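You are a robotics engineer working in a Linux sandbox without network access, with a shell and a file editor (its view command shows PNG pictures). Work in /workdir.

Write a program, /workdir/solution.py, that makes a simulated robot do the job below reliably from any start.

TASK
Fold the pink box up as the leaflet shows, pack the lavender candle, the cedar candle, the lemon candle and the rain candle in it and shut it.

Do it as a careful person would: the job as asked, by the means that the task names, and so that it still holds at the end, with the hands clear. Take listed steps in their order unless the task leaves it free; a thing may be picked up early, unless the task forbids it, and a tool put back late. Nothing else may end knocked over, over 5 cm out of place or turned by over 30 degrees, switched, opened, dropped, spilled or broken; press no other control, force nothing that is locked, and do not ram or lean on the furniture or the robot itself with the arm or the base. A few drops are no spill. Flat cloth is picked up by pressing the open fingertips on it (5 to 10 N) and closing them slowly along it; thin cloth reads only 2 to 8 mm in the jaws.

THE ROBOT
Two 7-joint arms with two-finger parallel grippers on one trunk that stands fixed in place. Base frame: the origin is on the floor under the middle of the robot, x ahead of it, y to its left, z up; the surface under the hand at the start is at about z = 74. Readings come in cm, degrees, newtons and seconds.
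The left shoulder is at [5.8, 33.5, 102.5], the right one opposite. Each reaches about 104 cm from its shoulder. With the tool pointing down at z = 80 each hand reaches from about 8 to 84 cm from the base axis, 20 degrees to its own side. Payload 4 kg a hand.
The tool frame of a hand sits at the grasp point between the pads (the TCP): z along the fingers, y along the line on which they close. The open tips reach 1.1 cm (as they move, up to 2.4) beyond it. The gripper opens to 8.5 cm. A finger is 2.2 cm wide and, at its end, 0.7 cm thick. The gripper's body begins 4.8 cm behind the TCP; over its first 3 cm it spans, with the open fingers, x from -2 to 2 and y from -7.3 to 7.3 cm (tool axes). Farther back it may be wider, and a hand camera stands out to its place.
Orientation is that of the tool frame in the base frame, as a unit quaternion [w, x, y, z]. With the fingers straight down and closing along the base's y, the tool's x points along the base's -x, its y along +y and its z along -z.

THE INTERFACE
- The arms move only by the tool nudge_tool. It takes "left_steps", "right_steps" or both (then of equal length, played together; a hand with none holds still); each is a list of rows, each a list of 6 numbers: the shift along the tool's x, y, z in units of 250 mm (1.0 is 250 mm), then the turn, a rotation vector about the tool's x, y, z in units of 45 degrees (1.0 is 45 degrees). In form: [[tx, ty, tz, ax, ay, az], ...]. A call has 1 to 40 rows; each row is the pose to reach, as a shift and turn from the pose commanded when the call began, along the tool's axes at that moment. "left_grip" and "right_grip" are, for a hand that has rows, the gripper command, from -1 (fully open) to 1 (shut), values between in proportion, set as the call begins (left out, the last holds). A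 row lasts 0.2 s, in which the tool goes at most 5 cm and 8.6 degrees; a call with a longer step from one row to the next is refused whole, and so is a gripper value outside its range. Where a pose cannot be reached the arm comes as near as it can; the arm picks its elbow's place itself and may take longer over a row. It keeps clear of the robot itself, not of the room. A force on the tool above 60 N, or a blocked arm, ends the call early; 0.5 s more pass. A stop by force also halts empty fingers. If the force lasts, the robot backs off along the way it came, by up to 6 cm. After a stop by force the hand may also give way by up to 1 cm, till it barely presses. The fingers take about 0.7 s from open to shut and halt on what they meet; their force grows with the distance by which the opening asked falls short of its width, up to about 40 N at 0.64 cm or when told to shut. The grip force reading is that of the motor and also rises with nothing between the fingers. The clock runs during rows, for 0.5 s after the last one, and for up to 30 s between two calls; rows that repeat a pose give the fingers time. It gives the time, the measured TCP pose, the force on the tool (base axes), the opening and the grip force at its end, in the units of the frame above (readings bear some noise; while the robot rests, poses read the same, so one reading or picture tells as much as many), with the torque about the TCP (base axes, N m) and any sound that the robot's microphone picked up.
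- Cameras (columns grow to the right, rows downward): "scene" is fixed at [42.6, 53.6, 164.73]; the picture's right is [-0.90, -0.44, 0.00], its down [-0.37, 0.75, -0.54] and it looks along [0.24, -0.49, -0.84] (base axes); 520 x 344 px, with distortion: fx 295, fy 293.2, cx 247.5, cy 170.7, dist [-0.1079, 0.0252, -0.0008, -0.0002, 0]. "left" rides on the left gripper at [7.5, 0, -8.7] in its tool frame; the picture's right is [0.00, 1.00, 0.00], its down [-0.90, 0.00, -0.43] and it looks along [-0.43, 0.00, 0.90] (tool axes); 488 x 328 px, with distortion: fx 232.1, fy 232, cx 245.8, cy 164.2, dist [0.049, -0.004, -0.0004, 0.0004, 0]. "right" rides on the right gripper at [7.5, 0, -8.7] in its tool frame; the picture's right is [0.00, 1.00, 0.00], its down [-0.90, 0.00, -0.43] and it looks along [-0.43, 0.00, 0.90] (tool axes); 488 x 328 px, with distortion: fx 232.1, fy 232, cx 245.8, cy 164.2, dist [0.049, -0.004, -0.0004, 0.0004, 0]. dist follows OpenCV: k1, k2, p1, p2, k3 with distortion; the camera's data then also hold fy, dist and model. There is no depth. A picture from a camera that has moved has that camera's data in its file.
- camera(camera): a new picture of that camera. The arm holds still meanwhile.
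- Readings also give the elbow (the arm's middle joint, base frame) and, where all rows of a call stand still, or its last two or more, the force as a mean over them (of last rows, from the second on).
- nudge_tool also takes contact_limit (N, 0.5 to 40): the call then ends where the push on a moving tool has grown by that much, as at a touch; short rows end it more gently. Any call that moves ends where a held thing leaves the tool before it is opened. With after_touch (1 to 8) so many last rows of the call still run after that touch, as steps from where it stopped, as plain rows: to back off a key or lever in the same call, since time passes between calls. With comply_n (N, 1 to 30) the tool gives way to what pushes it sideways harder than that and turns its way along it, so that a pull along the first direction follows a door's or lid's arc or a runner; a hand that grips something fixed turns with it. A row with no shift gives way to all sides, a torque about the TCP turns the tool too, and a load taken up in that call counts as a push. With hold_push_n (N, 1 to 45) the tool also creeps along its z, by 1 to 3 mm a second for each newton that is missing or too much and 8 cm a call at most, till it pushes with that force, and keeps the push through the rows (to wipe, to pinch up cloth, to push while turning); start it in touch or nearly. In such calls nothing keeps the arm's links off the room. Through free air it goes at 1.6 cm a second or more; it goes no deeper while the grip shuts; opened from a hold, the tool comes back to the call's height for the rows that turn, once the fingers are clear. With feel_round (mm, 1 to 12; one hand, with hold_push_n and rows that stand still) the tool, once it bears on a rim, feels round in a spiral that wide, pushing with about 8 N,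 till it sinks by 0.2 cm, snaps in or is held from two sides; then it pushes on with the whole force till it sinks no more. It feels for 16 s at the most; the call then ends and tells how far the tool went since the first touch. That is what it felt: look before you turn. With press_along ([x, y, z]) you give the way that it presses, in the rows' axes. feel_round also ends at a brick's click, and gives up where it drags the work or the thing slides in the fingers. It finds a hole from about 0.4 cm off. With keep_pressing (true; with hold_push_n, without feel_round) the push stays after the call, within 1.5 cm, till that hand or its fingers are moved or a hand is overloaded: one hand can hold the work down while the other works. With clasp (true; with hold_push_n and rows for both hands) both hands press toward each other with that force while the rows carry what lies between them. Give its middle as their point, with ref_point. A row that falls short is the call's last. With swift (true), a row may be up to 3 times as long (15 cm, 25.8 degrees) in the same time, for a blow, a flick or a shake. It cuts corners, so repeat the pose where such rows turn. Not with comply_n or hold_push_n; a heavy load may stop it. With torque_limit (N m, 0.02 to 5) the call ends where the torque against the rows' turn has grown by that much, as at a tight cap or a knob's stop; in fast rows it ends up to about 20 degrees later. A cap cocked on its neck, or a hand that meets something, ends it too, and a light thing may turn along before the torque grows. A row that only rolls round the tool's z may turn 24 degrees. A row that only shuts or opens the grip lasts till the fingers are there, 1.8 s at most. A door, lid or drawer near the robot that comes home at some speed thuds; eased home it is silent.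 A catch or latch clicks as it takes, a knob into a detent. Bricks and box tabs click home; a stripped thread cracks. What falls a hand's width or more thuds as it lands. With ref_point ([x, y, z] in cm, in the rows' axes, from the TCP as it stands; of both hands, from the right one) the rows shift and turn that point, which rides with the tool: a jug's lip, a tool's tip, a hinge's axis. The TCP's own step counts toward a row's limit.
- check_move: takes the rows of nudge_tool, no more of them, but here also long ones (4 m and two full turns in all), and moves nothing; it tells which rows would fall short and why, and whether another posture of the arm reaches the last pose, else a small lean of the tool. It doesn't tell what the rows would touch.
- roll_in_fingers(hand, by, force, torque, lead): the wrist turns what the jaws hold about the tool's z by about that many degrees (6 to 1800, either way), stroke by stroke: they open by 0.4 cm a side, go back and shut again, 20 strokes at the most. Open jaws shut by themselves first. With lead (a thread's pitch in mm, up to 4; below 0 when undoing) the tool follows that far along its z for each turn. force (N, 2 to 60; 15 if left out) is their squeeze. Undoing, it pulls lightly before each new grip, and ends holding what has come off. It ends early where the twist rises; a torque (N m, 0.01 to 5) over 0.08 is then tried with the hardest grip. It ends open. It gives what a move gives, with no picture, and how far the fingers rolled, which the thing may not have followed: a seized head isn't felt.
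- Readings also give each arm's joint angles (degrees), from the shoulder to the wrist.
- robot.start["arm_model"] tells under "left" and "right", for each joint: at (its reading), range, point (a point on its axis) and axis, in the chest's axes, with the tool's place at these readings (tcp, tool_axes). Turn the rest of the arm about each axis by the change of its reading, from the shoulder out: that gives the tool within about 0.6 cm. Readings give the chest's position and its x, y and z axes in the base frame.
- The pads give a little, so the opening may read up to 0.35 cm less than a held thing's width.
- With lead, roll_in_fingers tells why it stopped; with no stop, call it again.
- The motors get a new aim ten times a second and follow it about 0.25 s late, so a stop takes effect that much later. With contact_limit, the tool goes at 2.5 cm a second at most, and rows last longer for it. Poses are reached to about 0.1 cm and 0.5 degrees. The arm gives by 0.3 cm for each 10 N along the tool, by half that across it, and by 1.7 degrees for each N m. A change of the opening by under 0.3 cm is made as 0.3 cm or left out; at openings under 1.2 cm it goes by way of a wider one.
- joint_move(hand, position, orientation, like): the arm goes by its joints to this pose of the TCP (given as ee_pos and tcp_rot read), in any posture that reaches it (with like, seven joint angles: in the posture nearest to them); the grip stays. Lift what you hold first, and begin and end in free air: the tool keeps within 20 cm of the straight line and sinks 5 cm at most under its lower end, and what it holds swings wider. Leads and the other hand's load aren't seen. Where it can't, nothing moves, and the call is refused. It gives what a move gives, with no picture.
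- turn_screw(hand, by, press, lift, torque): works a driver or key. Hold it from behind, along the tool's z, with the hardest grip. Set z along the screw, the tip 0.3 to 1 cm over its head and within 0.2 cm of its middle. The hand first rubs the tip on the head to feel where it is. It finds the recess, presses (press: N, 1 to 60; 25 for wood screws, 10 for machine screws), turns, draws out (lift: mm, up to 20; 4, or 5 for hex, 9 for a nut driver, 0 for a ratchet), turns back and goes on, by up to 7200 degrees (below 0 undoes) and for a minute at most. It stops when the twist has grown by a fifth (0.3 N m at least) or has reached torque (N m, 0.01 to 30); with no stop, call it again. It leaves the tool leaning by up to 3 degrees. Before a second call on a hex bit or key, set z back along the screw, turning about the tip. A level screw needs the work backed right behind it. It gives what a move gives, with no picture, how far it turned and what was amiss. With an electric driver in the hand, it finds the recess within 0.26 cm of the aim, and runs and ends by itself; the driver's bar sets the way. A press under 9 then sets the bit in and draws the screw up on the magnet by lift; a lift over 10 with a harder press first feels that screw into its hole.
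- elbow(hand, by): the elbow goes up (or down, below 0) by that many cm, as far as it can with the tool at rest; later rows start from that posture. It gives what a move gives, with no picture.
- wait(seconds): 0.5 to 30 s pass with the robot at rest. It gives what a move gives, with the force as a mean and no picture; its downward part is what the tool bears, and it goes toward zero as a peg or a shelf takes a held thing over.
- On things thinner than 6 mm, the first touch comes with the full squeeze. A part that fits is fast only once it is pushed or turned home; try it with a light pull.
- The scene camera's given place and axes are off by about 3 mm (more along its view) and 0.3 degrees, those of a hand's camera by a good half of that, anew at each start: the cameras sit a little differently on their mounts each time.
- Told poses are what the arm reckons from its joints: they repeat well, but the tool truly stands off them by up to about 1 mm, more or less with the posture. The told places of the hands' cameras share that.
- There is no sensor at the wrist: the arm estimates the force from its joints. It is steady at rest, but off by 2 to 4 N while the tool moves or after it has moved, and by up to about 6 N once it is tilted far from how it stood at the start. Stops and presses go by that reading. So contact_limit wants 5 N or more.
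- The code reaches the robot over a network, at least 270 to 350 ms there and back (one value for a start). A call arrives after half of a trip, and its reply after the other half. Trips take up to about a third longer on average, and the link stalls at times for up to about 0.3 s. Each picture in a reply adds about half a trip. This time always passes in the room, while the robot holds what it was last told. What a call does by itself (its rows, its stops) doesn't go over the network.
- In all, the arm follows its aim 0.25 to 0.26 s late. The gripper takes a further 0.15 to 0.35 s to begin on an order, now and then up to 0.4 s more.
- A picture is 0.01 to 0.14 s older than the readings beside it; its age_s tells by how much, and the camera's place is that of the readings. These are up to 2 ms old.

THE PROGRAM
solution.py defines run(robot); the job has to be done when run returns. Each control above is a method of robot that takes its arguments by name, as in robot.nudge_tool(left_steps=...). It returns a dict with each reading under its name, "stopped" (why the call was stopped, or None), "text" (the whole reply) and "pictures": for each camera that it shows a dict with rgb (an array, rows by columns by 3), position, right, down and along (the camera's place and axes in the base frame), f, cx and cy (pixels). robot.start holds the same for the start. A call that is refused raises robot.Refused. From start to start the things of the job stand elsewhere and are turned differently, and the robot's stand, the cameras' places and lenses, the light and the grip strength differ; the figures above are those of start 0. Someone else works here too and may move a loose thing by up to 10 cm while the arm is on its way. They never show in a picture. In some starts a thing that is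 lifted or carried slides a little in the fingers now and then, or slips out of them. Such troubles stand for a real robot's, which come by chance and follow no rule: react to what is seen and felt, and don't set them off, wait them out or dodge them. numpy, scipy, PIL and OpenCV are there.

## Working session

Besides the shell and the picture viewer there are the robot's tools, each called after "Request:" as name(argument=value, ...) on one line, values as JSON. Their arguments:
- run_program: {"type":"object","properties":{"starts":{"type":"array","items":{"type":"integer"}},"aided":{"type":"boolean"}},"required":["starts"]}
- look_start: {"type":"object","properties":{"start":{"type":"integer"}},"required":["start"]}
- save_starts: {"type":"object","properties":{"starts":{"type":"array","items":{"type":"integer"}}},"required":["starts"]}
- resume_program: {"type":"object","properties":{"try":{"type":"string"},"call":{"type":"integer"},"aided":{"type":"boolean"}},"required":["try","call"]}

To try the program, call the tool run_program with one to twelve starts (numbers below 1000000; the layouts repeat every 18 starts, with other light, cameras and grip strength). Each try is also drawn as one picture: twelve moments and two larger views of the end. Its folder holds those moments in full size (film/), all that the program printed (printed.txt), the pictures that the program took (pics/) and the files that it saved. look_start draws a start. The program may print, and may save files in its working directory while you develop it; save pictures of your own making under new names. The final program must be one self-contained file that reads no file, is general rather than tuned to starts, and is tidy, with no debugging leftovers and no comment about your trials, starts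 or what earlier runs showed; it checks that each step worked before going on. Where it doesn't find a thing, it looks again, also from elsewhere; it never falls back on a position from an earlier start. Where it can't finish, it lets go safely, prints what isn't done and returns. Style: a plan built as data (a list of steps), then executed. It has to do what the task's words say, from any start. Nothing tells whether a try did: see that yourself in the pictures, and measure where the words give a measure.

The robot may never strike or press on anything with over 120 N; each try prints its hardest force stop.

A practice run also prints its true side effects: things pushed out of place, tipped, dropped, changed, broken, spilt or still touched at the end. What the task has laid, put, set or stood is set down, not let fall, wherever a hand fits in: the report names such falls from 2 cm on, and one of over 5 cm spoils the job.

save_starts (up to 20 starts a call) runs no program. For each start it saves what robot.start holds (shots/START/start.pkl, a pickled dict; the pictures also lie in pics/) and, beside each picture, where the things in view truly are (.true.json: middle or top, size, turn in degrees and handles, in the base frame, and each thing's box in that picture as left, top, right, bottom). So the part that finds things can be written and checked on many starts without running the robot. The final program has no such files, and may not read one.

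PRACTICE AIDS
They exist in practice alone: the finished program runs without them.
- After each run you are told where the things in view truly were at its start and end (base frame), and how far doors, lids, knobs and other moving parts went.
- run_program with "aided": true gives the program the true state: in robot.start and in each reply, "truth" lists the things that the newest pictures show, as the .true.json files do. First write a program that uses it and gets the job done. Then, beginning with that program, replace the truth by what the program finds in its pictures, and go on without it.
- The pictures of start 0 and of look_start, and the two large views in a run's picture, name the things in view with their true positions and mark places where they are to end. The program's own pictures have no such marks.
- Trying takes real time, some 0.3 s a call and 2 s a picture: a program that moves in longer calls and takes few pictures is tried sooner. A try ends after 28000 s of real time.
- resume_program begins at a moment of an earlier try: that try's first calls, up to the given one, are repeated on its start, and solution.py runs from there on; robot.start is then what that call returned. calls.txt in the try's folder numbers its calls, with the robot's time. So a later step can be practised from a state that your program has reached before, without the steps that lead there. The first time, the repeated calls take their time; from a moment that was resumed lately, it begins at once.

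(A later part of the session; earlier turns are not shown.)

```bash
cd /workdir; cat src/4_job.py
```

```text
# ---------------------------------------------------------------- the job

STATION_Y, STATION_INSET = 4.0, 3.8
WORK_ROOM = [(25, -40, 25), (10, 0, 36), (4, -56, 0)]
GRASP_HEIGHT = 2.6
SLOT = 3.2

Pair = namedtuple('Pair', 'name hand y hinge length')
SIDES = Pair(side_name, 'left', 0.0, 8.15, 5.15)
WINGS = Pair(wing_name, 'right', -23.0, 7.75, 4.25)


class GiveUp(Exception):
    """A step that could not be done in all its tries."""


class Job:
    """What is known of the scene, and the actions that the plan is made of."""

    def __init__(self, robot):
        self.hands = Hands(robot)
        self.first_views = [View(robot.start['pictures'][hand], self.hands.mounts[hand]) for hand in HANDS]
        self.box = place_roughly(self.first_views, Box(65, 0, 0), range(-40, 41, 4))
        self.edge = None
        self.overview = []
        self.candles = {}
        self.peaks = {}
        self.carrying = None

    # ------------------------------------------------------------ running the plan

    def achieve(self, step):
        """Act and look in turn until the step's check holds."""
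        for _ in range(step.tries):
            if step.check(self, 0):
                return
            for need in step.needs:
                self.achieve(need)
            try:
                step.action(self)
            except Trouble as trouble:
                print(f'{step.goal}: {trouble}')
                self.back_off()
            self.observe(step.folds)
        if not step.check(self, 1):
            raise GiveUp(step.goal)

    def back_off(self):
        """Set down whatever is held, then draw both hands back along their fingers and up."""
        hands = self.hands
        if self.carrying:
            self.set_down()
        for hand in sorted(HANDS, key=lambda hand: hands.force(hand)[2]):
            pose = hands.aim[hand]
            back = shifted(pose, -4 * pose.axes[:, 2])
            try:
                hands.move({hand: [back, shifted(back, Z * max(0, TABLE + 16 - back.position[2]))]}, pace=1.5)
            except Trouble as trouble:
                print(f'backing off: {trouble}')

    # ------------------------------------------------------------ looking

    def standby(self, hand, shift=(0, 0, 0)):
        """A pose above the box from which the hand's camera sees its half of it."""
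        top = max((PANELS[name].corners @ axes.T + origin)[:, 2].max() for name, (axes, origin) in self.box.frames().items())
        x, y = self.box.x + 4, self.box.y - 6 + 14 * OUTWARD[hand]
        lean = tool(x=-2 * max(0, x - 64), y=10 * OUTWARD[hand])
        return Pose(np.array([min(x, 64), y, max(TABLE + 23, top + 9)]) + shift, lean)

    def look_from(self, poses):
        self.hands.move({hand: self.hands.rolled(hand, pose) for hand, pose in poses.items()}, grips=dict.fromkeys(poses, 0))
        self.hands.take_readings_as_aim()
        return [self.hands.look(hand) for hand in poses]

    def observe(self, expected):
        """Fit the box and the candles to new pictures, from other places too if the first do not bear the fit out."""
        for shift in ((0, 0, 0), (-5, 5, 3), (0, -6, 4), (-9, 0, 6)):
            views = self.look_from({hand: self.standby(hand, shift) for hand in HANDS})
            box = fit_box(views, self.box, expected)
            if borne_out(views, box) > 0.5:
                self.box = box
                self.note_candles(views)
                return views
        raise GiveUp('find the box')

    def note_candles(self, views):
        for name in CANDLE_HUES:
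            spot = find_candle(views, name)
            if spot is not None:
                self.candles[name] = spot

    def search_table(self):
        """Look over both sides of the table until every candle is found."""
        for x, y, lean in ((68, 36, -26), (56, 36, -4), (66, 18, -26), (58, 48, -12)):
            views = self.look_from({hand: Pose(np.array([x, y * OUTWARD[hand], TABLE + 24]), tool(x=lean)) for hand in HANDS})
            self.overview += views
            self.note_candles(views)
            if len(self.candles) == len(CANDLE_HUES) and x < 60:
                return

    def survey(self):
        """Find the blank, the candles and the table's edge, and learn how the cameras sit on their mounts."""
        self.overview = self.observe({})
        self.search_table()
        views = [view for view in self.first_views + self.overview
                 if np.divide(*np.add(support([view], self.box, PANELS, reach=4), (0, 1))) > 0.6]
        self.box = refine(views, self.box, {}, mounts=list(self.hands.mounts.values()), reaches=(5, 3, 2, 2))
        self.note_candles(self.overview)
        self.edge = find_edge(self.overview)

    def surveyed(self, _):
        return self.edge is not None and len(self.candles) == len(CANDLE_HUES)

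    # ------------------------------------------------------------ the work place

    def inset(self, y):
        """How far inside the table's edge the box's middle line runs at this place along it."""
        point = self.box.at((0, y, 0))
        return point[0] - self.edge @ (1, point[1])

    def station(self):
        """The place at which the blank's near side overhangs the edge."""
        return Box(self.edge @ (1, STATION_Y) + STATION_INSET, STATION_Y, -np.degrees(self.edge[1]), self.box.folds)

    def at_station(self, lenient, within=0.9):
        astray = max(abs(self.inset(y) - STATION_INSET) for y in (12, -32))
        return astray < within + 0.3 * lenient and abs(self.box.y - STATION_Y) < 4

    def in_the_way(self, spot, margin=0.0):
        """Whether a candle here would be met by the blank on its way to the station or by the hands at work there."""
        station = self.station()
        x, y, _ = station.local(spot)
        if any(x < far + margin and low - margin < y < high + margin for far, low, high in WORK_ROOM):
            return True
        corners = np.vstack([panel.corners for panel in PANELS.values()])
        swept = cv2.convexHull(np.float32([box.at(corners)[:, :2] for box in (self.box, station)]).reshape(-1, 2))
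        return cv2.pointPolygonTest(swept, (float(spot[0]), float(spot[1])), True) > -5 - margin

    def to_clear(self):
        return [name for name, spot in self.candles.items() if self.in_the_way(spot)]

    def drag_to_station(self):
        """Slide the blank under two fingertips, each a little too far, since it lags behind them."""
        box, goal = self.box, self.station()
        goal = goal.moved(0, np.clip(box.y - goal.y, -1.5, 1.5), 0)
        down, pressed, dragged = {}, {}, {}
        for hand, spot, lean in (('left', (0, 0), tool(y=5)), ('right', (0, -24), tool(y=-10))):
            start, end = (fingertip(place, (*spot, CARD - 0.6), lean) for place in (box, goal))
            way = end.position - start.position
            length = np.linalg.norm(way)
            down[hand] = [shifted(start, 10 * Z), shifted(start, 1.3 * Z)]
            pressed[hand], dragged[hand] = [start], [shifted(end, unit(way) * min(1.5 * length, 0.65 + 0.12 * length, 1.8))]
        self.hands.move(down)
        self.hands.move(pressed, pace=0.3)
        self.hands.move(dragged, pace=0.5, spin=1)
        self.hands.move({hand: [shifted(self.hands.aim[hand], 10 * Z)] for hand in HANDS})
        self.box = goal

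    # ------------------------------------------------------------ folding

    def peak(self, crease, usual, wanted, most):
        """How far to bend a crease: as usual at first, and then further by about twice what it fell short."""
        last = self.peaks.get(crease)
        self.peaks[crease] = usual if last is None else min(most, last + np.clip(2 * (wanted - self.box[crease]), 4, 20))
        return self.peaks[crease]

    def hold(self, hand, spot, lean, ready=None):
        """Press the card down with one hand, after bringing the other to its ready pose alongside."""
        hands, box = self.hands, self.box
        ways = {hand: hands.rolled(hand, fingertip(box, (*spot, 11), lean))}
        if ready:
            ways[OTHER[hand]] = hands.rolled(OTHER[hand], ready)
        hands.move(ways)
        self.press(hand, spot, lean)

    def press(self, hand, spot, lean):
        touching = CARD + abs(lean[2]) @ (1.1, 0.72, 0)
        self.hands.move({hand: [fingertip(self.box, (*spot, touching + 0.7), lean)]})
        self.hands.move({hand: [fingertip(self.box, (*spot, touching - 1.2), lean)]}, pace=0.3)
        if self.hands.force(hand)[2] < 5:
            raise Trouble('the holding hand does not bear on the card')

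    def crease(self, holder, spot, lean, approach, stroke, leave, pace=0.7):
        """While one hand holds the card, the other comes up, makes its stroke, takes it back and leaves."""
        hands, worker = self.hands, OTHER[holder]
        self.hold(holder, spot, lean, ready=approach[0])
        hands.move({worker: approach[1:]}, pace=2.5)
        hands.move({worker: stroke}, pace=pace)
        hands.move({worker: leave}, pace=1.5)
        hands.lift(holder, 11)

    def kink_far(self, pair):
        """Tip the blank up about a far crease while the panel beyond it is held, so that this comes to stand off the table."""
        box, out = self.box, OUTWARD[pair.hand]
        y, lean, width = pair.y - 2 * out, tool(x=-40, y=-12 * out), 2 * pair.hinge + pair.length
        top = self.peak(pair.name(FAR) + ' kink', 65, 90, 80)
        stroke = [behind_panel(box, (pair.hinge, y), -X, width, a, lean, 1.8) for a in np.linspace(-5, top, 15)]
        edge = pair.hinge - width
        approach = [fingertip(box, (edge + dx, y, z), lean) for dx, z in ((-5, 9), (-4.7, -2), (-0.2, -2))]
        self.crease(pair.hand, (pair.hinge + 2.45, pair.y + 1.5 * out), tool(x=3, y=25 * out),
                    approach, stroke, stroke[::-1] + approach[::-1], pace=1.5)

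    def fold_near(self, pair, usual, wanted):
        """Fold an overhanging panel up and over from below."""
        box, out, name = self.box, OUTWARD[pair.hand], pair.name(NEAR)
        y, first = pair.y - 1.5 * out, max(-10, box[name] - 25)
        angles = np.linspace(first, self.peak(name, usual, wanted, 172), 18)
        stroke = [behind_panel(box, (-pair.hinge, y), -X, pair.length, a, tool(x=-40 + 0.4 * max(0, a - 80), y=-12 * out))
                  for a in angles]
        beside = shifted(stroke[0], -3.5 * box.axes[:, 0])
        away = [fingertip(box, (-13, y, z), tool(x=-30, y=-12 * out)) for z in (5, 11)]
        self.crease(pair.hand, (2.5, pair.y + 4.3 * out), tool(y=30 * out), [shifted(beside, 11 * Z), beside], stroke,
                    [pose for pose, a in zip(stroke, angles) if a > 70][::-1] + away)

    def fold_far(self, pair, usual, wanted):
        """Fold a kinked panel up and over, with the fingertips coming along the table."""
        box, out, name = self.box, OUTWARD[pair.hand], pair.name(FAR)
        y, lean = pair.y + 2 * out, tool(x=3, y=20 * out)
        angles = np.linspace(max(10, box[name] - 25), self.peak(name, usual, wanted, 172), 17)
        stroke = [behind_panel(box, (pair.hinge, y), X, pair.length, a, lean, lowest=0.4) for a in angles]
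        beside = shifted(stroke[0], 1.5 * box.axes[:, 0])
        self.crease(OTHER[pair.hand], (-1.5, pair.y - 4.3 * out), tool(y=-28 * out), [shifted(beside, 10 * Z), beside], stroke,
                    [pose for pose, a in zip(stroke, angles) if a > 65][::-1] + [fingertip(box, (12.5, y, 10), lean)])

    def fold_ears(self, end, wanted):
        """Sweep each ear inward with the back of one finger, then pinch it against its side wall."""
        hands, box = self.hands, self.box
        worker = 'left' if end > 0 else 'right'
        lean = tool(y=8 * end, roll=90)

        def jaws(side, inside, beyond, width=5.3, z=2.7):
            return fingertip(box, (side * (8.15 - inside + width / 2), end * (9.45 + beyond), z), lean, width)

        sides = [side for side in (FAR, NEAR) if box[ear_name(side, end)] < wanted]
        for side in sides:
            sweep = [(-3.2, 3.2), (-0.1, 3.3), (2.0, 2.4), (3.4, 0.4), (3.65, -3)]
            if box[ear_name(side, end)] > 65:
                sweep = sweep[2:]
            ready = jaws(side, *sweep[0], z=10)
            if side == sides[0]:
                self.hold(OTHER[worker], (0, -2.8 * end), tool(y=-22 if end > 0 else 30), ready)
            hands.move({worker: [ready, jaws(side, *sweep[0])]}, grips={worker: 5.3})
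            hands.move({worker: [jaws(side, *place) for place in sweep]}, pace=0.7)
            last = 4.7 * sin(self.peak(ear_name(side, end), 166, wanted, 172))
            for inside, beyond, width in ((2.7, -4, 3.2), (last, -4.6, last + 0.3)):
                hands.move({worker: [jaws(side, inside, beyond, width)]}, pace=0.3, grips={worker: width})
            hands.move({worker: [jaws(side, 2.7, -4, 3.2)]}, pace=0.3, grips={worker: 4.2})
            hands.move({worker: [jaws(side, 3.4, -2, 4.2), jaws(side, 3.0, 1.2, 4.2), jaws(side, 3.0, 1.2, 4.2, z=10)]}, pace=1.2)
        hands.lift(OTHER[worker], 11)

    def crease_inner_wall(self):
        """Break in the two close creases over which the front wall is to roll, the outer one first."""
        hands, box = self.hands, self.box
        lean, holding = tool(x=-8, y=45), tool(y=-42)

        def stroke(top):
            return [behind_panel(box, (np.interp(a, (50, 90), (-7.2, -1)), 14.43), Y, 5.0, a, lean, 1.3) for a in range(-10, top + 1, 10)]

        beside = shifted(stroke(0)[0], 3 * box.axes[:, 1])
        self.hold('right', (0, 14.75), holding, ready=shifted(beside, 11 * Z))
        hands.move({'left': [beside, stroke(0)[0]]}, pace=2.5)
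        hands.move({'left': stroke(40)}, pace=0.8)
        hands.move({'left': stroke(40)[::-1]}, pace=1.5)
        hands.move({'right': [fingertip(box, (0, 14.4, 2), holding)]}, pace=1)
        self.press('right', (0, 11.3), holding)
        hands.move({'left': stroke(120)}, pace=0.8)
        hands.move({'left': stroke(120)[:7:-1] + [fingertip(box, (-7.2, 21, z), lean) for z in (4, 11)]}, pace=2)
        hands.lift('right', 11)

    def lift_front_wall(self):
        box, lean = self.box, tool(x=-8, y=45)
        top = self.peak('front wall', 70, 35, 85)
        stroke = [behind_panel(box, (-7.2, 8.65), Y, 5.9, a, lean, 1.5) for a in np.linspace(-10, top, 9)]
        beside = fingertip(box, (-7.2, 21, -2), lean)
        self.crease('right', (0, -4), tool(y=-30), [shifted(beside, 13 * Z), beside, stroke[0]], stroke,
                    stroke[:4:-1] + [fingertip(box, (-7.2, 19, z), lean) for z in (2, 11)], pace=1)

    def roll_front_wall(self):
        """Stand the front wall up with one finger while the other turns the inner wall over it, then pinch the two."""
        hands, box = self.hands, self.box

        def outer(y, z, lean, width=4.5):
            return fingertip(box, (0, y, z), tool(y=lean), width, -width / 2)

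        self.hold('right', (0, -4), tool(y=-30), ready=outer(20, 10, 50))
        hands.move({'left': [outer(19, 2, 50), outer(17, 1.6, 50)]}, grips={'left': 4.5})
< truncated lines 289-291 >
...2.3, 0.7, -4)):
            hands.move({'left': [outer(9 - 0.04 * lean, z, lean, width)] * 4}, grips={'left': width})
        hands.lift('right', 8)
        for width, lean in ((1.9, -1), (1.5, 3), (1.2, 7), (0.9, 10), (0.9, 0)):
            hands.move({'left': [outer(9, 0.6, lean, width)] * 5}, grips={'left': width})
        hands.grip('left', 2.5)
        hands.move({'left': [outer(9.8, 10, 0, 2.5)]}, pace=2)

    def lock_front_wall(self):
        """Pinch the doubled wall flat, so that its tabs stand over their slots, and press them home from above."""
        hands, box = self.hands, self.box
        hands.move({'left': [fingertip(box, (0, 8.3, z), tool(), 2.5) for z in (11, 7)]}, grips={'left': 2.5})
        hands.move({'left': [fingertip(box, (0, 8.3, 1.8), tool(), 2.5)]}, pace=1)
        for width in (0.8, 0.5, 2.5):
            hands.grip('left', width)
        hands.lift('left', 6)
        hands.grip('left', 0)
        hands.move({'left': [fingertip(box, (0, 8.2, 6), tool())]})
        hands.move({'left': [fingertip(box, (0, 8.2, 4.2), tool())]}, pace=0.2)
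        hands.lift('left', 7)

    def fold_flap(self):
        """Crease the flap only lightly: its spring against the front wall is what keeps the lid shut."""
        box, lean = self.box, tool(x=-8, y=-45)
        x = -self.inset(-33) - 1.6
        top = self.peak('flap', 100, 53, 125)
        stroke = [behind_panel(box, (x, -30.1), -Y, 4.35, a, lean, 1.3) for a in np.linspace(-10, top, 12)]
        beside = shifted(stroke[0], -3 * box.axes[:, 1])
        self.crease('left', (0, -21), tool(y=22), [shifted(beside, 12 * Z), beside], stroke,
                    stroke[:3:-1] + [fingertip(box, (x, -38, z), lean) for z in (3, 11)])

    def fold_back_wall(self):
        """Raise the back wall, with the lid on it, from beneath its overhanging end."""
        hands, box = self.hands, self.box
        lean = tool(x=-40, y=-12, roll=180)

        def under(angle, clear=0.0, x=-6.9):
            along, face = Z * sin(angle) - Y * cos(angle), Y * sin(angle) + Z * cos(angle)
            depth = CARD / 2 + clear + np.interp(angle, (45, 90), (1.7, 1.0))
            return fingertip(box, np.array([x, -8.65, CARD / 2]) + 4 * along - depth * face, lean)

        stroke = [under(a) for a in np.linspace(0, self.peak('back wall', 90, 30, 100), 10)]
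        aloft = Pose(box.at((-12, -24, 22)), tool(x=-15, y=-10, roll=180))
        hands.move({'right': hands.rolled('right', aloft)})
        self.crease('left', (0, -2), tool(y=12), [fingertip(box, (-13, -12.6, 10), lean), under(0, 0.5, -11), under(0, 0.5)], stroke,
                    stroke[:2:-1] + [under(25, 0.5), under(25, 0.5, -12), fingertip(box, (-14, -14, 12), lean), shifted(aloft, 4 * Z)], pace=0.8)

    def push_back(self):
        """Push the tray wholly onto the table with the open fingertips."""
        hands, box, station = self.hands, self.box, self.station()
        goal = Box(station.x - STATION_INSET + 10.3, box.y, station.yaw, box.folds)

        def tips(place, x, z):
            return fingertip(place, (x, -2, z), tool(), OPEN)

        hands.move({'left': [tips(box, -11.5, 12)], 'right': [self.standby('right', (0, -12, 0))]}, grips={'left': OPEN})
        hands.move({'left': [tips(box, -11.5, 2.5), tips(box, -9.6, 2.5)]}, pace=2)
        hands.move({'left': [tips(goal, -9.4, 2.5)]}, pace=1, spin=2)
        hands.move({'left': [tips(goal, -11.5, 2.5), tips(goal, -11.5, 14)]})
        self.box = goal

    # ------------------------------------------------------------ the candles

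    def grasp(self, name):
        """The hand and the pose for a candle: jaws clear of its neighbours, leaned only as far as the reach asks."""
        spot = self.candles[name]
        hand = 'left' if spot[1] > self.box.y - 6 else 'right'
        others = np.array([other - spot for key, other in self.candles.items() if key != name])
        options = []
        for roll in range(-90, 91, 15):
            for lean in range(0, 31, 3):
                pose = Pose(spot + Z * GRASP_HEIGHT, turn(Z, roll) @ tool(x=-lean))
                if self.hands.reaches(hand, shifted(pose, 8 * Z)):
                    fingers = np.outer(np.linspace(-5, 5, 11), pose.axes[:, 1])
                    room = np.linalg.norm(others[:, None] - fingers, axis=2).min(initial=6.5)
                    options.append((10 * room - lean - abs(roll) / 15, pose))
                    break
        if not options:
            raise Trouble(f'the {name} candle is out of reach')
        return hand, max(options, key=lambda option: option[0])[1]

    def pick_up(self, name):
        """Hover over a candle, look at it once more and take it; returns the hand and the pose in which it was taken."""
        hands = self.hands
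        for _ in range(3):
            hand, pose = self.grasp(name)
            high = Pose(np.array([min(pose.position[0], 66), pose.position[1], hands.aim[hand].position[2]]), pose.axes)
            aside = self.standby(OTHER[hand], (-2, 18 * OUTWARD[OTHER[hand]], 0))
            hands.move({hand: [high, shifted(pose, 8 * Z)], OTHER[hand]: [aside]}, grips={hand: 7.8})
            hands.take_readings_as_aim()
            spot = find_candle([hands.look(hand)], name)
            last = self.candles.pop(name)
            if spot is None:
                hands.move({hand: [high]})
                self.search_table()
                raise Trouble(f'the {name} candle was not where it had been')
            self.candles[name] = spot
            if np.linalg.norm(spot - last) < 2:
                break
            hands.move({hand: [high]})
        pose = Pose(spot + Z * GRASP_HEIGHT, pose.axes)
        hands.move({hand: [shifted(pose, 4.5 * Z)]})
        if hands.move({hand: [pose]}, pace=0.5, touch=10):
            raise Trouble(f'the fingers met something beside the {name} candle')
        hands.grip(hand, 4.6)
        if not 4.75 < hands.width(hand) < 5.4:
            hands.grip(hand, 7.8)
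            raise Trouble(f'the {name} candle is not in the jaws')
        self.carrying = (name, hand)
        return hand, pose

    def carry(self, way, pace=3.0):
        name, hand = self.carrying
        self.hands.move({hand: way}, pace=pace, loaded=True)
        if self.hands.width(hand) < 4.75:
            raise Trouble(f'the {name} candle slipped out')

    def set_down(self, floor=0.0, opening=7.0):
        """Lower the held candle until it stands, and let go of it."""
        (name, hand), self.carrying = self.carrying, None
        hands = self.hands
        pose = hands.aim[hand]
        if hands.width(hand) > 4.75:
            hands.move({hand: [shifted(pose, Z * (TABLE + floor + GRASP_HEIGHT - 0.1 - pose.position[2]))]}, pace=0.3, touch=7)
        hands.grip(hand, opening)
        self.candles[name] = np.r_[pose.position[:2], TABLE]

    def park(self, name):
        """Stand a candle on the nearest bare spot that is out of the way and in easy reach."""
        start = self.candles[name]
        hand, pose = self.grasp(name)
        others = [spot for key, spot in self.candles.items() if key != name]
        spots = ground(np.arange(self.edge[0] + 6, 80, 1.5), np.arange(20, 51, 1.5) * OUTWARD[hand], TABLE).reshape(-1, 3)
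        for spot in sorted(spots, key=lambda spot: np.linalg.norm(spot - start)):
            if (all(np.linalg.norm(spot - other) > 9.5 for other in others) and not self.in_the_way(spot, 1.5)
                    and self.hands.reaches(hand, Pose(spot + 13 * Z, tool())) and is_bare(self.overview, spot)):
                break
        else:
            raise Trouble(f'there is no free spot for the {name} candle')
        hand, pose = self.pick_up(name)
        over = Pose(spot + Z * (GRASP_HEIGHT + 4.3), pose.axes)
        self.carry([shifted(pose, 4.3 * Z), over, shifted(over, -3 * Z)])
        self.set_down()
        self.hands.lift(hand, 12)

    def clear_work_room(self):
        self.park(self.to_clear()[0])

    def packed(self, name):
        return name in self.candles and max(abs(self.box.local(self.candles[name])[:2])) < 5.8

    def pack(self, name):
        """Stand a candle in a free corner of the tray; one that is too far off to take upright is fetched nearer first."""
        if name not in self.candles:
            return self.search_table()
        hand, pose = self.grasp(name)
        if pose.axes[2, 2] > -cos(4):
            return self.park(name)
        hand, pose = self.pick_up(name)
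        box, out = self.box, OUTWARD[hand]
        inside = [box.local(self.candles[key])[:2] for key in self.candles if self.packed(key)]
        corners = [np.array([x, y * out]) * SLOT for y in (1, -1) for x in (1, -1)]
        slot = max(corners, key=lambda corner: min([4.5] + [np.linalg.norm(corner - other) for other in inside]))
        axes = box.axes @ tool(roll=45 * np.sign(slot[0] * slot[1]))
        behind_lid = box.local(pose.position)[1] < -8
        height = 19.5 if behind_lid else 10.5
        way_in = [Pose(box.at((slot[0], slot[1] - 8 * behind_lid, height)), axes), Pose(box.at((*slot, 10.5)), axes)]
        self.carry([shifted(pose, Z * (height - GRASP_HEIGHT)), *way_in])
        self.carry([Pose(box.at((*slot, 7)), axes)], pace=1.5)
        self.set_down(floor=CARD, opening=6.0)
        self.hands.move({hand: way_in[::-1]}, pace=3)
        del self.candles[name]

    # ------------------------------------------------------------ shutting

    def shut(self):
        """Straddle the back wall and tip the lid over with the upper finger, while the other hand steers the flap in."""
        hands, box = self.hands, self.box

        def corner(y, z):
            return fingertip(box, (0, y, z), tool(y=45), 0, 0.72)

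        def steer(radius, angle):
            return corner(radius * cos(angle) - 8.65, radius * sin(angle) + 5.28)

        def straddle(wall, lean, back=0.0):
            along, face = Z * sin(wall) - Y * cos(wall), Y * sin(wall) + Z * cos(wall)
            point = np.array([0, -8.65 - back, CARD / 2]) + 3.95 * along - CARD / 2 * face
            return fingertip(box, point, tool(y=-lean), OPEN, OPEN / 2)

        hands.move({'left': [corner(13, 12)], 'right': [fingertip(box, (0, -38, 22), tool(y=-40), OPEN)]}, grips={'right': OPEN})
        hands.move({'left': [corner(11, 4.4)], 'right': [fingertip(box, (0, -36, 10), tool(y=-70), OPEN), straddle(45, 70, 22)]})
        hands.move({'left': [corner(8.6, 4.4)]}, pace=0.7)
        hands.move({'right': [straddle(45, 70)]}, pace=1.5)
        hands.move({'right': [straddle(70, 70), straddle(88, 62), straddle(90, 50), straddle(90, 38)]}, pace=0.7, spin=3)
        hands.move({'left': [corner(12, 4.4), steer(22, 15), steer(20.5, 24)]}, pace=1.5)
        hands.move({'left': [steer(18.5, 24), steer(17, 22.5), steer(15.3, 20)]}, pace=0.6)
        hands.move({'left': [steer(15.3, 14), steer(15.3, 8)], 'right': [straddle(90, 31), straddle(90, 25)]}, pace=0.4, spin=1.6)
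        hands.move({'left': [steer(15.5, 5.5), steer(16.1, 5.5)], 'right': [straddle(90, 21), straddle(90, 18)]}, pace=0.2, spin=1)
        hands.move({'left': [corner(10.5, 7), corner(12, 12)]}, pace=1)
        if hands.force('right')[2] > 9:
            raise Trouble('the lid is caught on the way down')
        hands.move({'right': [straddle(90, 9)]}, spin=1.5)
        off = shifted(hands.aim['right'], box.axes @ (0, -1, 0.5))
        hands.move({'right': [off, shifted(off, box.axes @ (0, -1, 8))]}, pace=0.7)

    def is_shut(self, lenient):
        box = self.box
        return box['back wall'] > 80 and box['back wall'] + box['lid'] > 177 - lenient


# ---------------------------------------------------------------- the plan

Step = namedtuple('Step', 'goal action check folds needs tries', defaults=({}, (), 3))


def folding(goal, action, folds, needs=()):
    """A step that is done once its creases rest at no less than the first of their two angles; the second is usual."""
    def check(job, lenient):
        return all(job.box[name] >= least * (1 - 0.07 * lenient) for name, (least, _) in folds.items())

    return Step(goal, action, check, {name: usual for name, (_, usual) in folds.items()}, needs)


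def packing(name):
    return Step(f'pack the {name} candle', lambda job: job.pack(name), lambda job, _: job.packed(name), tries=6)


CLEAR = Step('move the candles out of the way', Job.clear_work_room, lambda job, _: not job.to_clear(), tries=9)
PLACE = Step('drag the blank to the edge', Job.drag_to_station, Job.at_station, needs=(CLEAR,), tries=6)
PLACE_CLOSELY = PLACE._replace(check=lambda job, lenient: job.at_station(lenient, within=0.55))
AT_EDGE = (CLEAR, PLACE)

PLAN = [
    Step('find the blank, the candles and the edge of the table', Job.survey, Job.surveyed),
    folding('kink the far side', lambda job: job.kink_far(SIDES), {'far side': (14, 22)}, AT_EDGE),
    folding('fold up the near side', lambda job: job.fold_near(SIDES, 148, 84), {'near side': (78, 84)}, AT_EDGE),
    folding('fold up the far side', lambda job: job.fold_far(SIDES, 148, 84), {'far side': (78, 84)}, AT_EDGE),
    folding('turn in the back ears', lambda job: job.fold_ears(-1, 85),
            {'far back ear': (85, 90), 'near back ear': (85, 90)}, (CLEAR,)),
    folding('turn in the front ears', lambda job: job.fold_ears(1, 82),
            {'far front ear': (82, 90), 'near front ear': (82, 90)}, (CLEAR,)),
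    folding('crease the inner wall', Job.crease_inner_wall, {'wall top': (25, 44), 'inner wall': (-10, 12)}, AT_EDGE),
    folding('lift the front wall', Job.lift_front_wall, {'front wall': (25, 34)}, AT_EDGE),
    folding('roll the front wall over the ears', Job.roll_front_wall,
            {'front wall': (83, 90), 'wall top': (60, 75), 'inner wall': (80, 103)}, (CLEAR,)),
    Step('press the tabs home', Job.lock_front_wall, lambda job, _: 'click' in job.hands.sounds,
         {'wall top': 90, 'inner wall': 90}),
    folding('kink the far wing', lambda job: job.kink_far(WINGS), {'far wing': (14, 22)}, AT_EDGE),
    folding('fold up the near wing', lambda job: job.fold_near(WINGS, 166, 93), {'near wing': (89, 93)}, AT_EDGE),
    folding('fold up the far wing', lambda job: job.fold_far(WINGS, 160, 93), {'far wing': (89, 93)}, AT_EDGE),
    folding('crease the flap', Job.fold_flap, {'flap': (42, 53)}, (CLEAR, PLACE_CLOSELY)),
    folding('raise the back wall', Job.fold_back_wall, {'back wall': (22, 30)}, AT_EDGE),
    Step('push the tray back onto the table', Job.push_back, lambda job, _: job.inset(0) > 9),
    *map(packing, CANDLE_HUES),
    Step('shut the lid', Job.shut, Job.is_shut, {'back wall': 88, 'lid': 92}),
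]


def run(robot):
    job = Job(robot)
    for number, step in enumerate(PLAN):
        try:
            job.achieve(step)
        except (GiveUp, Trouble) as failure:
            job.back_off()
            print(f'Stopped at: {failure}. Not done: ' + '; '.join(later.goal for later in PLAN[number:]) + '.')
            return
    print('The box is folded, packed and shut.')
```

```bash
cd /workdir; sed -n 280,298p src/4_job.py; ls runs | tail -8; grep -v '^    [0-9]' runs/033_start3/printed.txt | cut -c1-260 | head -70
```

```text
    def roll_front_wall(self):
        """Stand the front wall up with one finger while the other turns the inner wall over it, then pinch the two."""
        hands, box = self.hands, self.box

        def outer(y, z, lean, width=4.5):
            return fingertip(box, (0, y, z), tool(y=lean), width, -width / 2)

        self.hold('right', (0, -4), tool(y=-30), ready=outer(20, 10, 50))
        hands.move({'left': [outer(19, 2, 50), outer(17, 1.6, 50)]}, grips={'left': 4.5})
        hands.move({'left': [outer(14.5, 1.6, 50), outer(12, 3, 50), outer(9.1, 3.9, 50), outer(9.05, 3.8, 5), outer(9.2, 3.8, -10)]},
                   pace=0.7, spin=4)
        for width, z, lean in ((3.9, 3.0, -8), (3.2, 2.2, -5), (2.3, 1.6, -2), (2.3, 0.7, -4)):
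            hands.move({'left': [outer(9 - 0.04 * lean, z, lean, width)] * 4}, grips={'left': width})
        hands.lift('right', 8)
        for width, lean in ((1.9, -1), (1.5, 3), (1.2, 7), (0.9, 10), (0.9, 0)):
            hands.move({'left': [outer(9, 0.6, lean, width)] * 5}, grips={'left': width})
        hands.grip('left', 2.5)
        hands.move({'left': [outer(9.8, 10, 0, 2.5)]}, pace=2)

029_start0
030_start0
031_start0
032_start12
032_start3
033_start12
033_start14
033_start3
== 0 find the blank, the candles and the edge of the table
  #4 t7 look x1 r0.76 cpu0.3 E31 F2/2 (66.7 3.3 -12.2) err(0.21 -0.19 -0.1)  
  #13 t18 look x1 r0.83 cpu0.3 E34 F3/4 (66.5 3.4 -12.2) in 15.6/6.3 err(0.01 -0.06 -0.1)  
edge [ 5.34214076e+01 -5.51878874e-04] mounts {'left': [0.27, 0.27, 0.41, 0.03, -0.12, 0.17], 'right': [-0.22, 0.14, 0.06, -0.05, 0.15, 0.02]} {'lemon': [74.7, -34.0], 'lavender': [69.1, 35.9], 'cedar': [85.8, 29.5], 'rain': [82.9, -31.3]}
== 13 move the candles out of the way
  #25 t42 look x1 r0.83 cpu0.3 E35 F2/3 (66.5 3.4 -12.2) in 15.6/6.3 err(0.00 -0.06 -0.1)  
== 25 drag the blank to the edge
  #32 t57 look x1 r0.81 cpu0.3 E26 F8/10 (57.7 3.4 -3.0) in 5.0/2.6 err(-0.01 -0.06 0.0)  
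== 32 drag the blank to the edge
  #39 t68 look x1 r0.75 cpu0.3 E26 F10/13 (57.2 3.4 0.7) in 3.7/4.2 err(-0.05 -0.08 0.1)  
== 39 kink the far side
  #50 t103 look x1 r0.72 cpu0.6 E28 F16/5 (57.4 3.2 2.1) in 3.6/5.2 err(0.00 -0.09 0.1) FS=20/20 
== 50 drag the blank to the edge
  #57 t114 look x1 r0.81 cpu0.4 E26 F11/11 (57.1 3.2 -0.1) in 3.7/3.6 err(-0.01 -0.09 0.1)  
== 57 fold up the near side
  #67 t144 look x1 r0.85 cpu0.7 E33 F13/12 (57.4 3.1 1.3) in 3.7/4.7 err(-0.00 -0.11 -0.0) NS=75/75 NFE=-0/-6 NBE=-0/-6 
== 67 drag the blank to the edge
  #74 t156 look x1 r0.85 cpu0.3 E26 F10/10 (57.0 3.1 -0.4) in 3.7/3.4 err(-0.02 -0.09 -0.0)  
== 74 fold up the near side
  #84 t183 look x1 r0.76 cpu0.7 E33 F15/21 (57.3 3.1 0.2) in 3.8/4.0 err(0.02 -0.12 0.0) NS=86/85 NFE=-6/-35 NBE=-6/-35 
== 84 fold up the far side
  #94 t207 look x1 r0.93 cpu0.6 E26 F10/14 (56.7 3.3 4.5) in 2.3/5.7 err(0.02 -0.06 0.1) FS=72/74 FFE=1/-3 
== 94 drag the blank to the edge
  #101 t220 look x1 r0.93 cpu0.3 E26 F11/11 (57.5 3.2 -0.7) in 4.2/3.6 err(0.02 -0.09 -0.1)  
== 101 fold up the far side
  #111 t242 look x1 r0.91 cpu0.6 E26 F19/16 (57.0 3.4 2.6) in 3.1/5.0 err(-0.01 -0.06 -0.0) FS=84/84 FFE=-3/-29 FBE=-3/-29 
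== 111 turn in the back ears
  #130 t288 look x1 r0.87 cpu1.3 E33 F19/10 (57.1 3.4 2.5) in 3.2/5.1 err(-0.02 -0.08 0.1) NBE=-9/-26 FBE=0/-7 
== 130 turn in the back ears
  #149 t336 look x1 r0.88 cpu1.7 E33 F16/7 (57.3 3.5 1.6) in 3.5/4.7 err(-0.00 -0.12 0.0) NBE=-10/-9 FBE=93/92 
== 149 turn in the back ears
  #162 t367 look x1 r0.90 cpu1.7 E33 F16/4 (57.3 3.5 1.7) in 3.5/4.7 err(-0.00 -0.09 0.1) NBE=93/92 FBE=93/92 
== 162 turn in the front ears
  #181 t413 look x1 r0.85 cpu1.6 E26 F15/15 (57.6 3.4 0.6) in 4.0/4.5 err(0.01 -0.10 0.3) NS=86/85 NFE=91/-26 FFE=4/4 
== 181 turn in the front ears
   >> 188 nudge_tool ['stopped in row 4 (left hand): the held thing left the tool; the commanded pose is now the measured one']
  #201 t463 look x1 r0.87 cpu1.7 E26 F5/18 (57.6 3.5 0.8) in 4.0/4.6 err(-0.01 -0.10 0.2) NFE=92/-26 FFE=3/98 
== 201 turn in the front ears
  #214 t494 look x1 r0.86 cpu1.6 E26 F5/18 (57.7 3.5 1.0) in 4.1/4.8 err(0.02 -0.10 0.1) NFE=92/-25 FFE=98/98 
Stopped at: turn in the front ears. Not done: turn in the front ears
```

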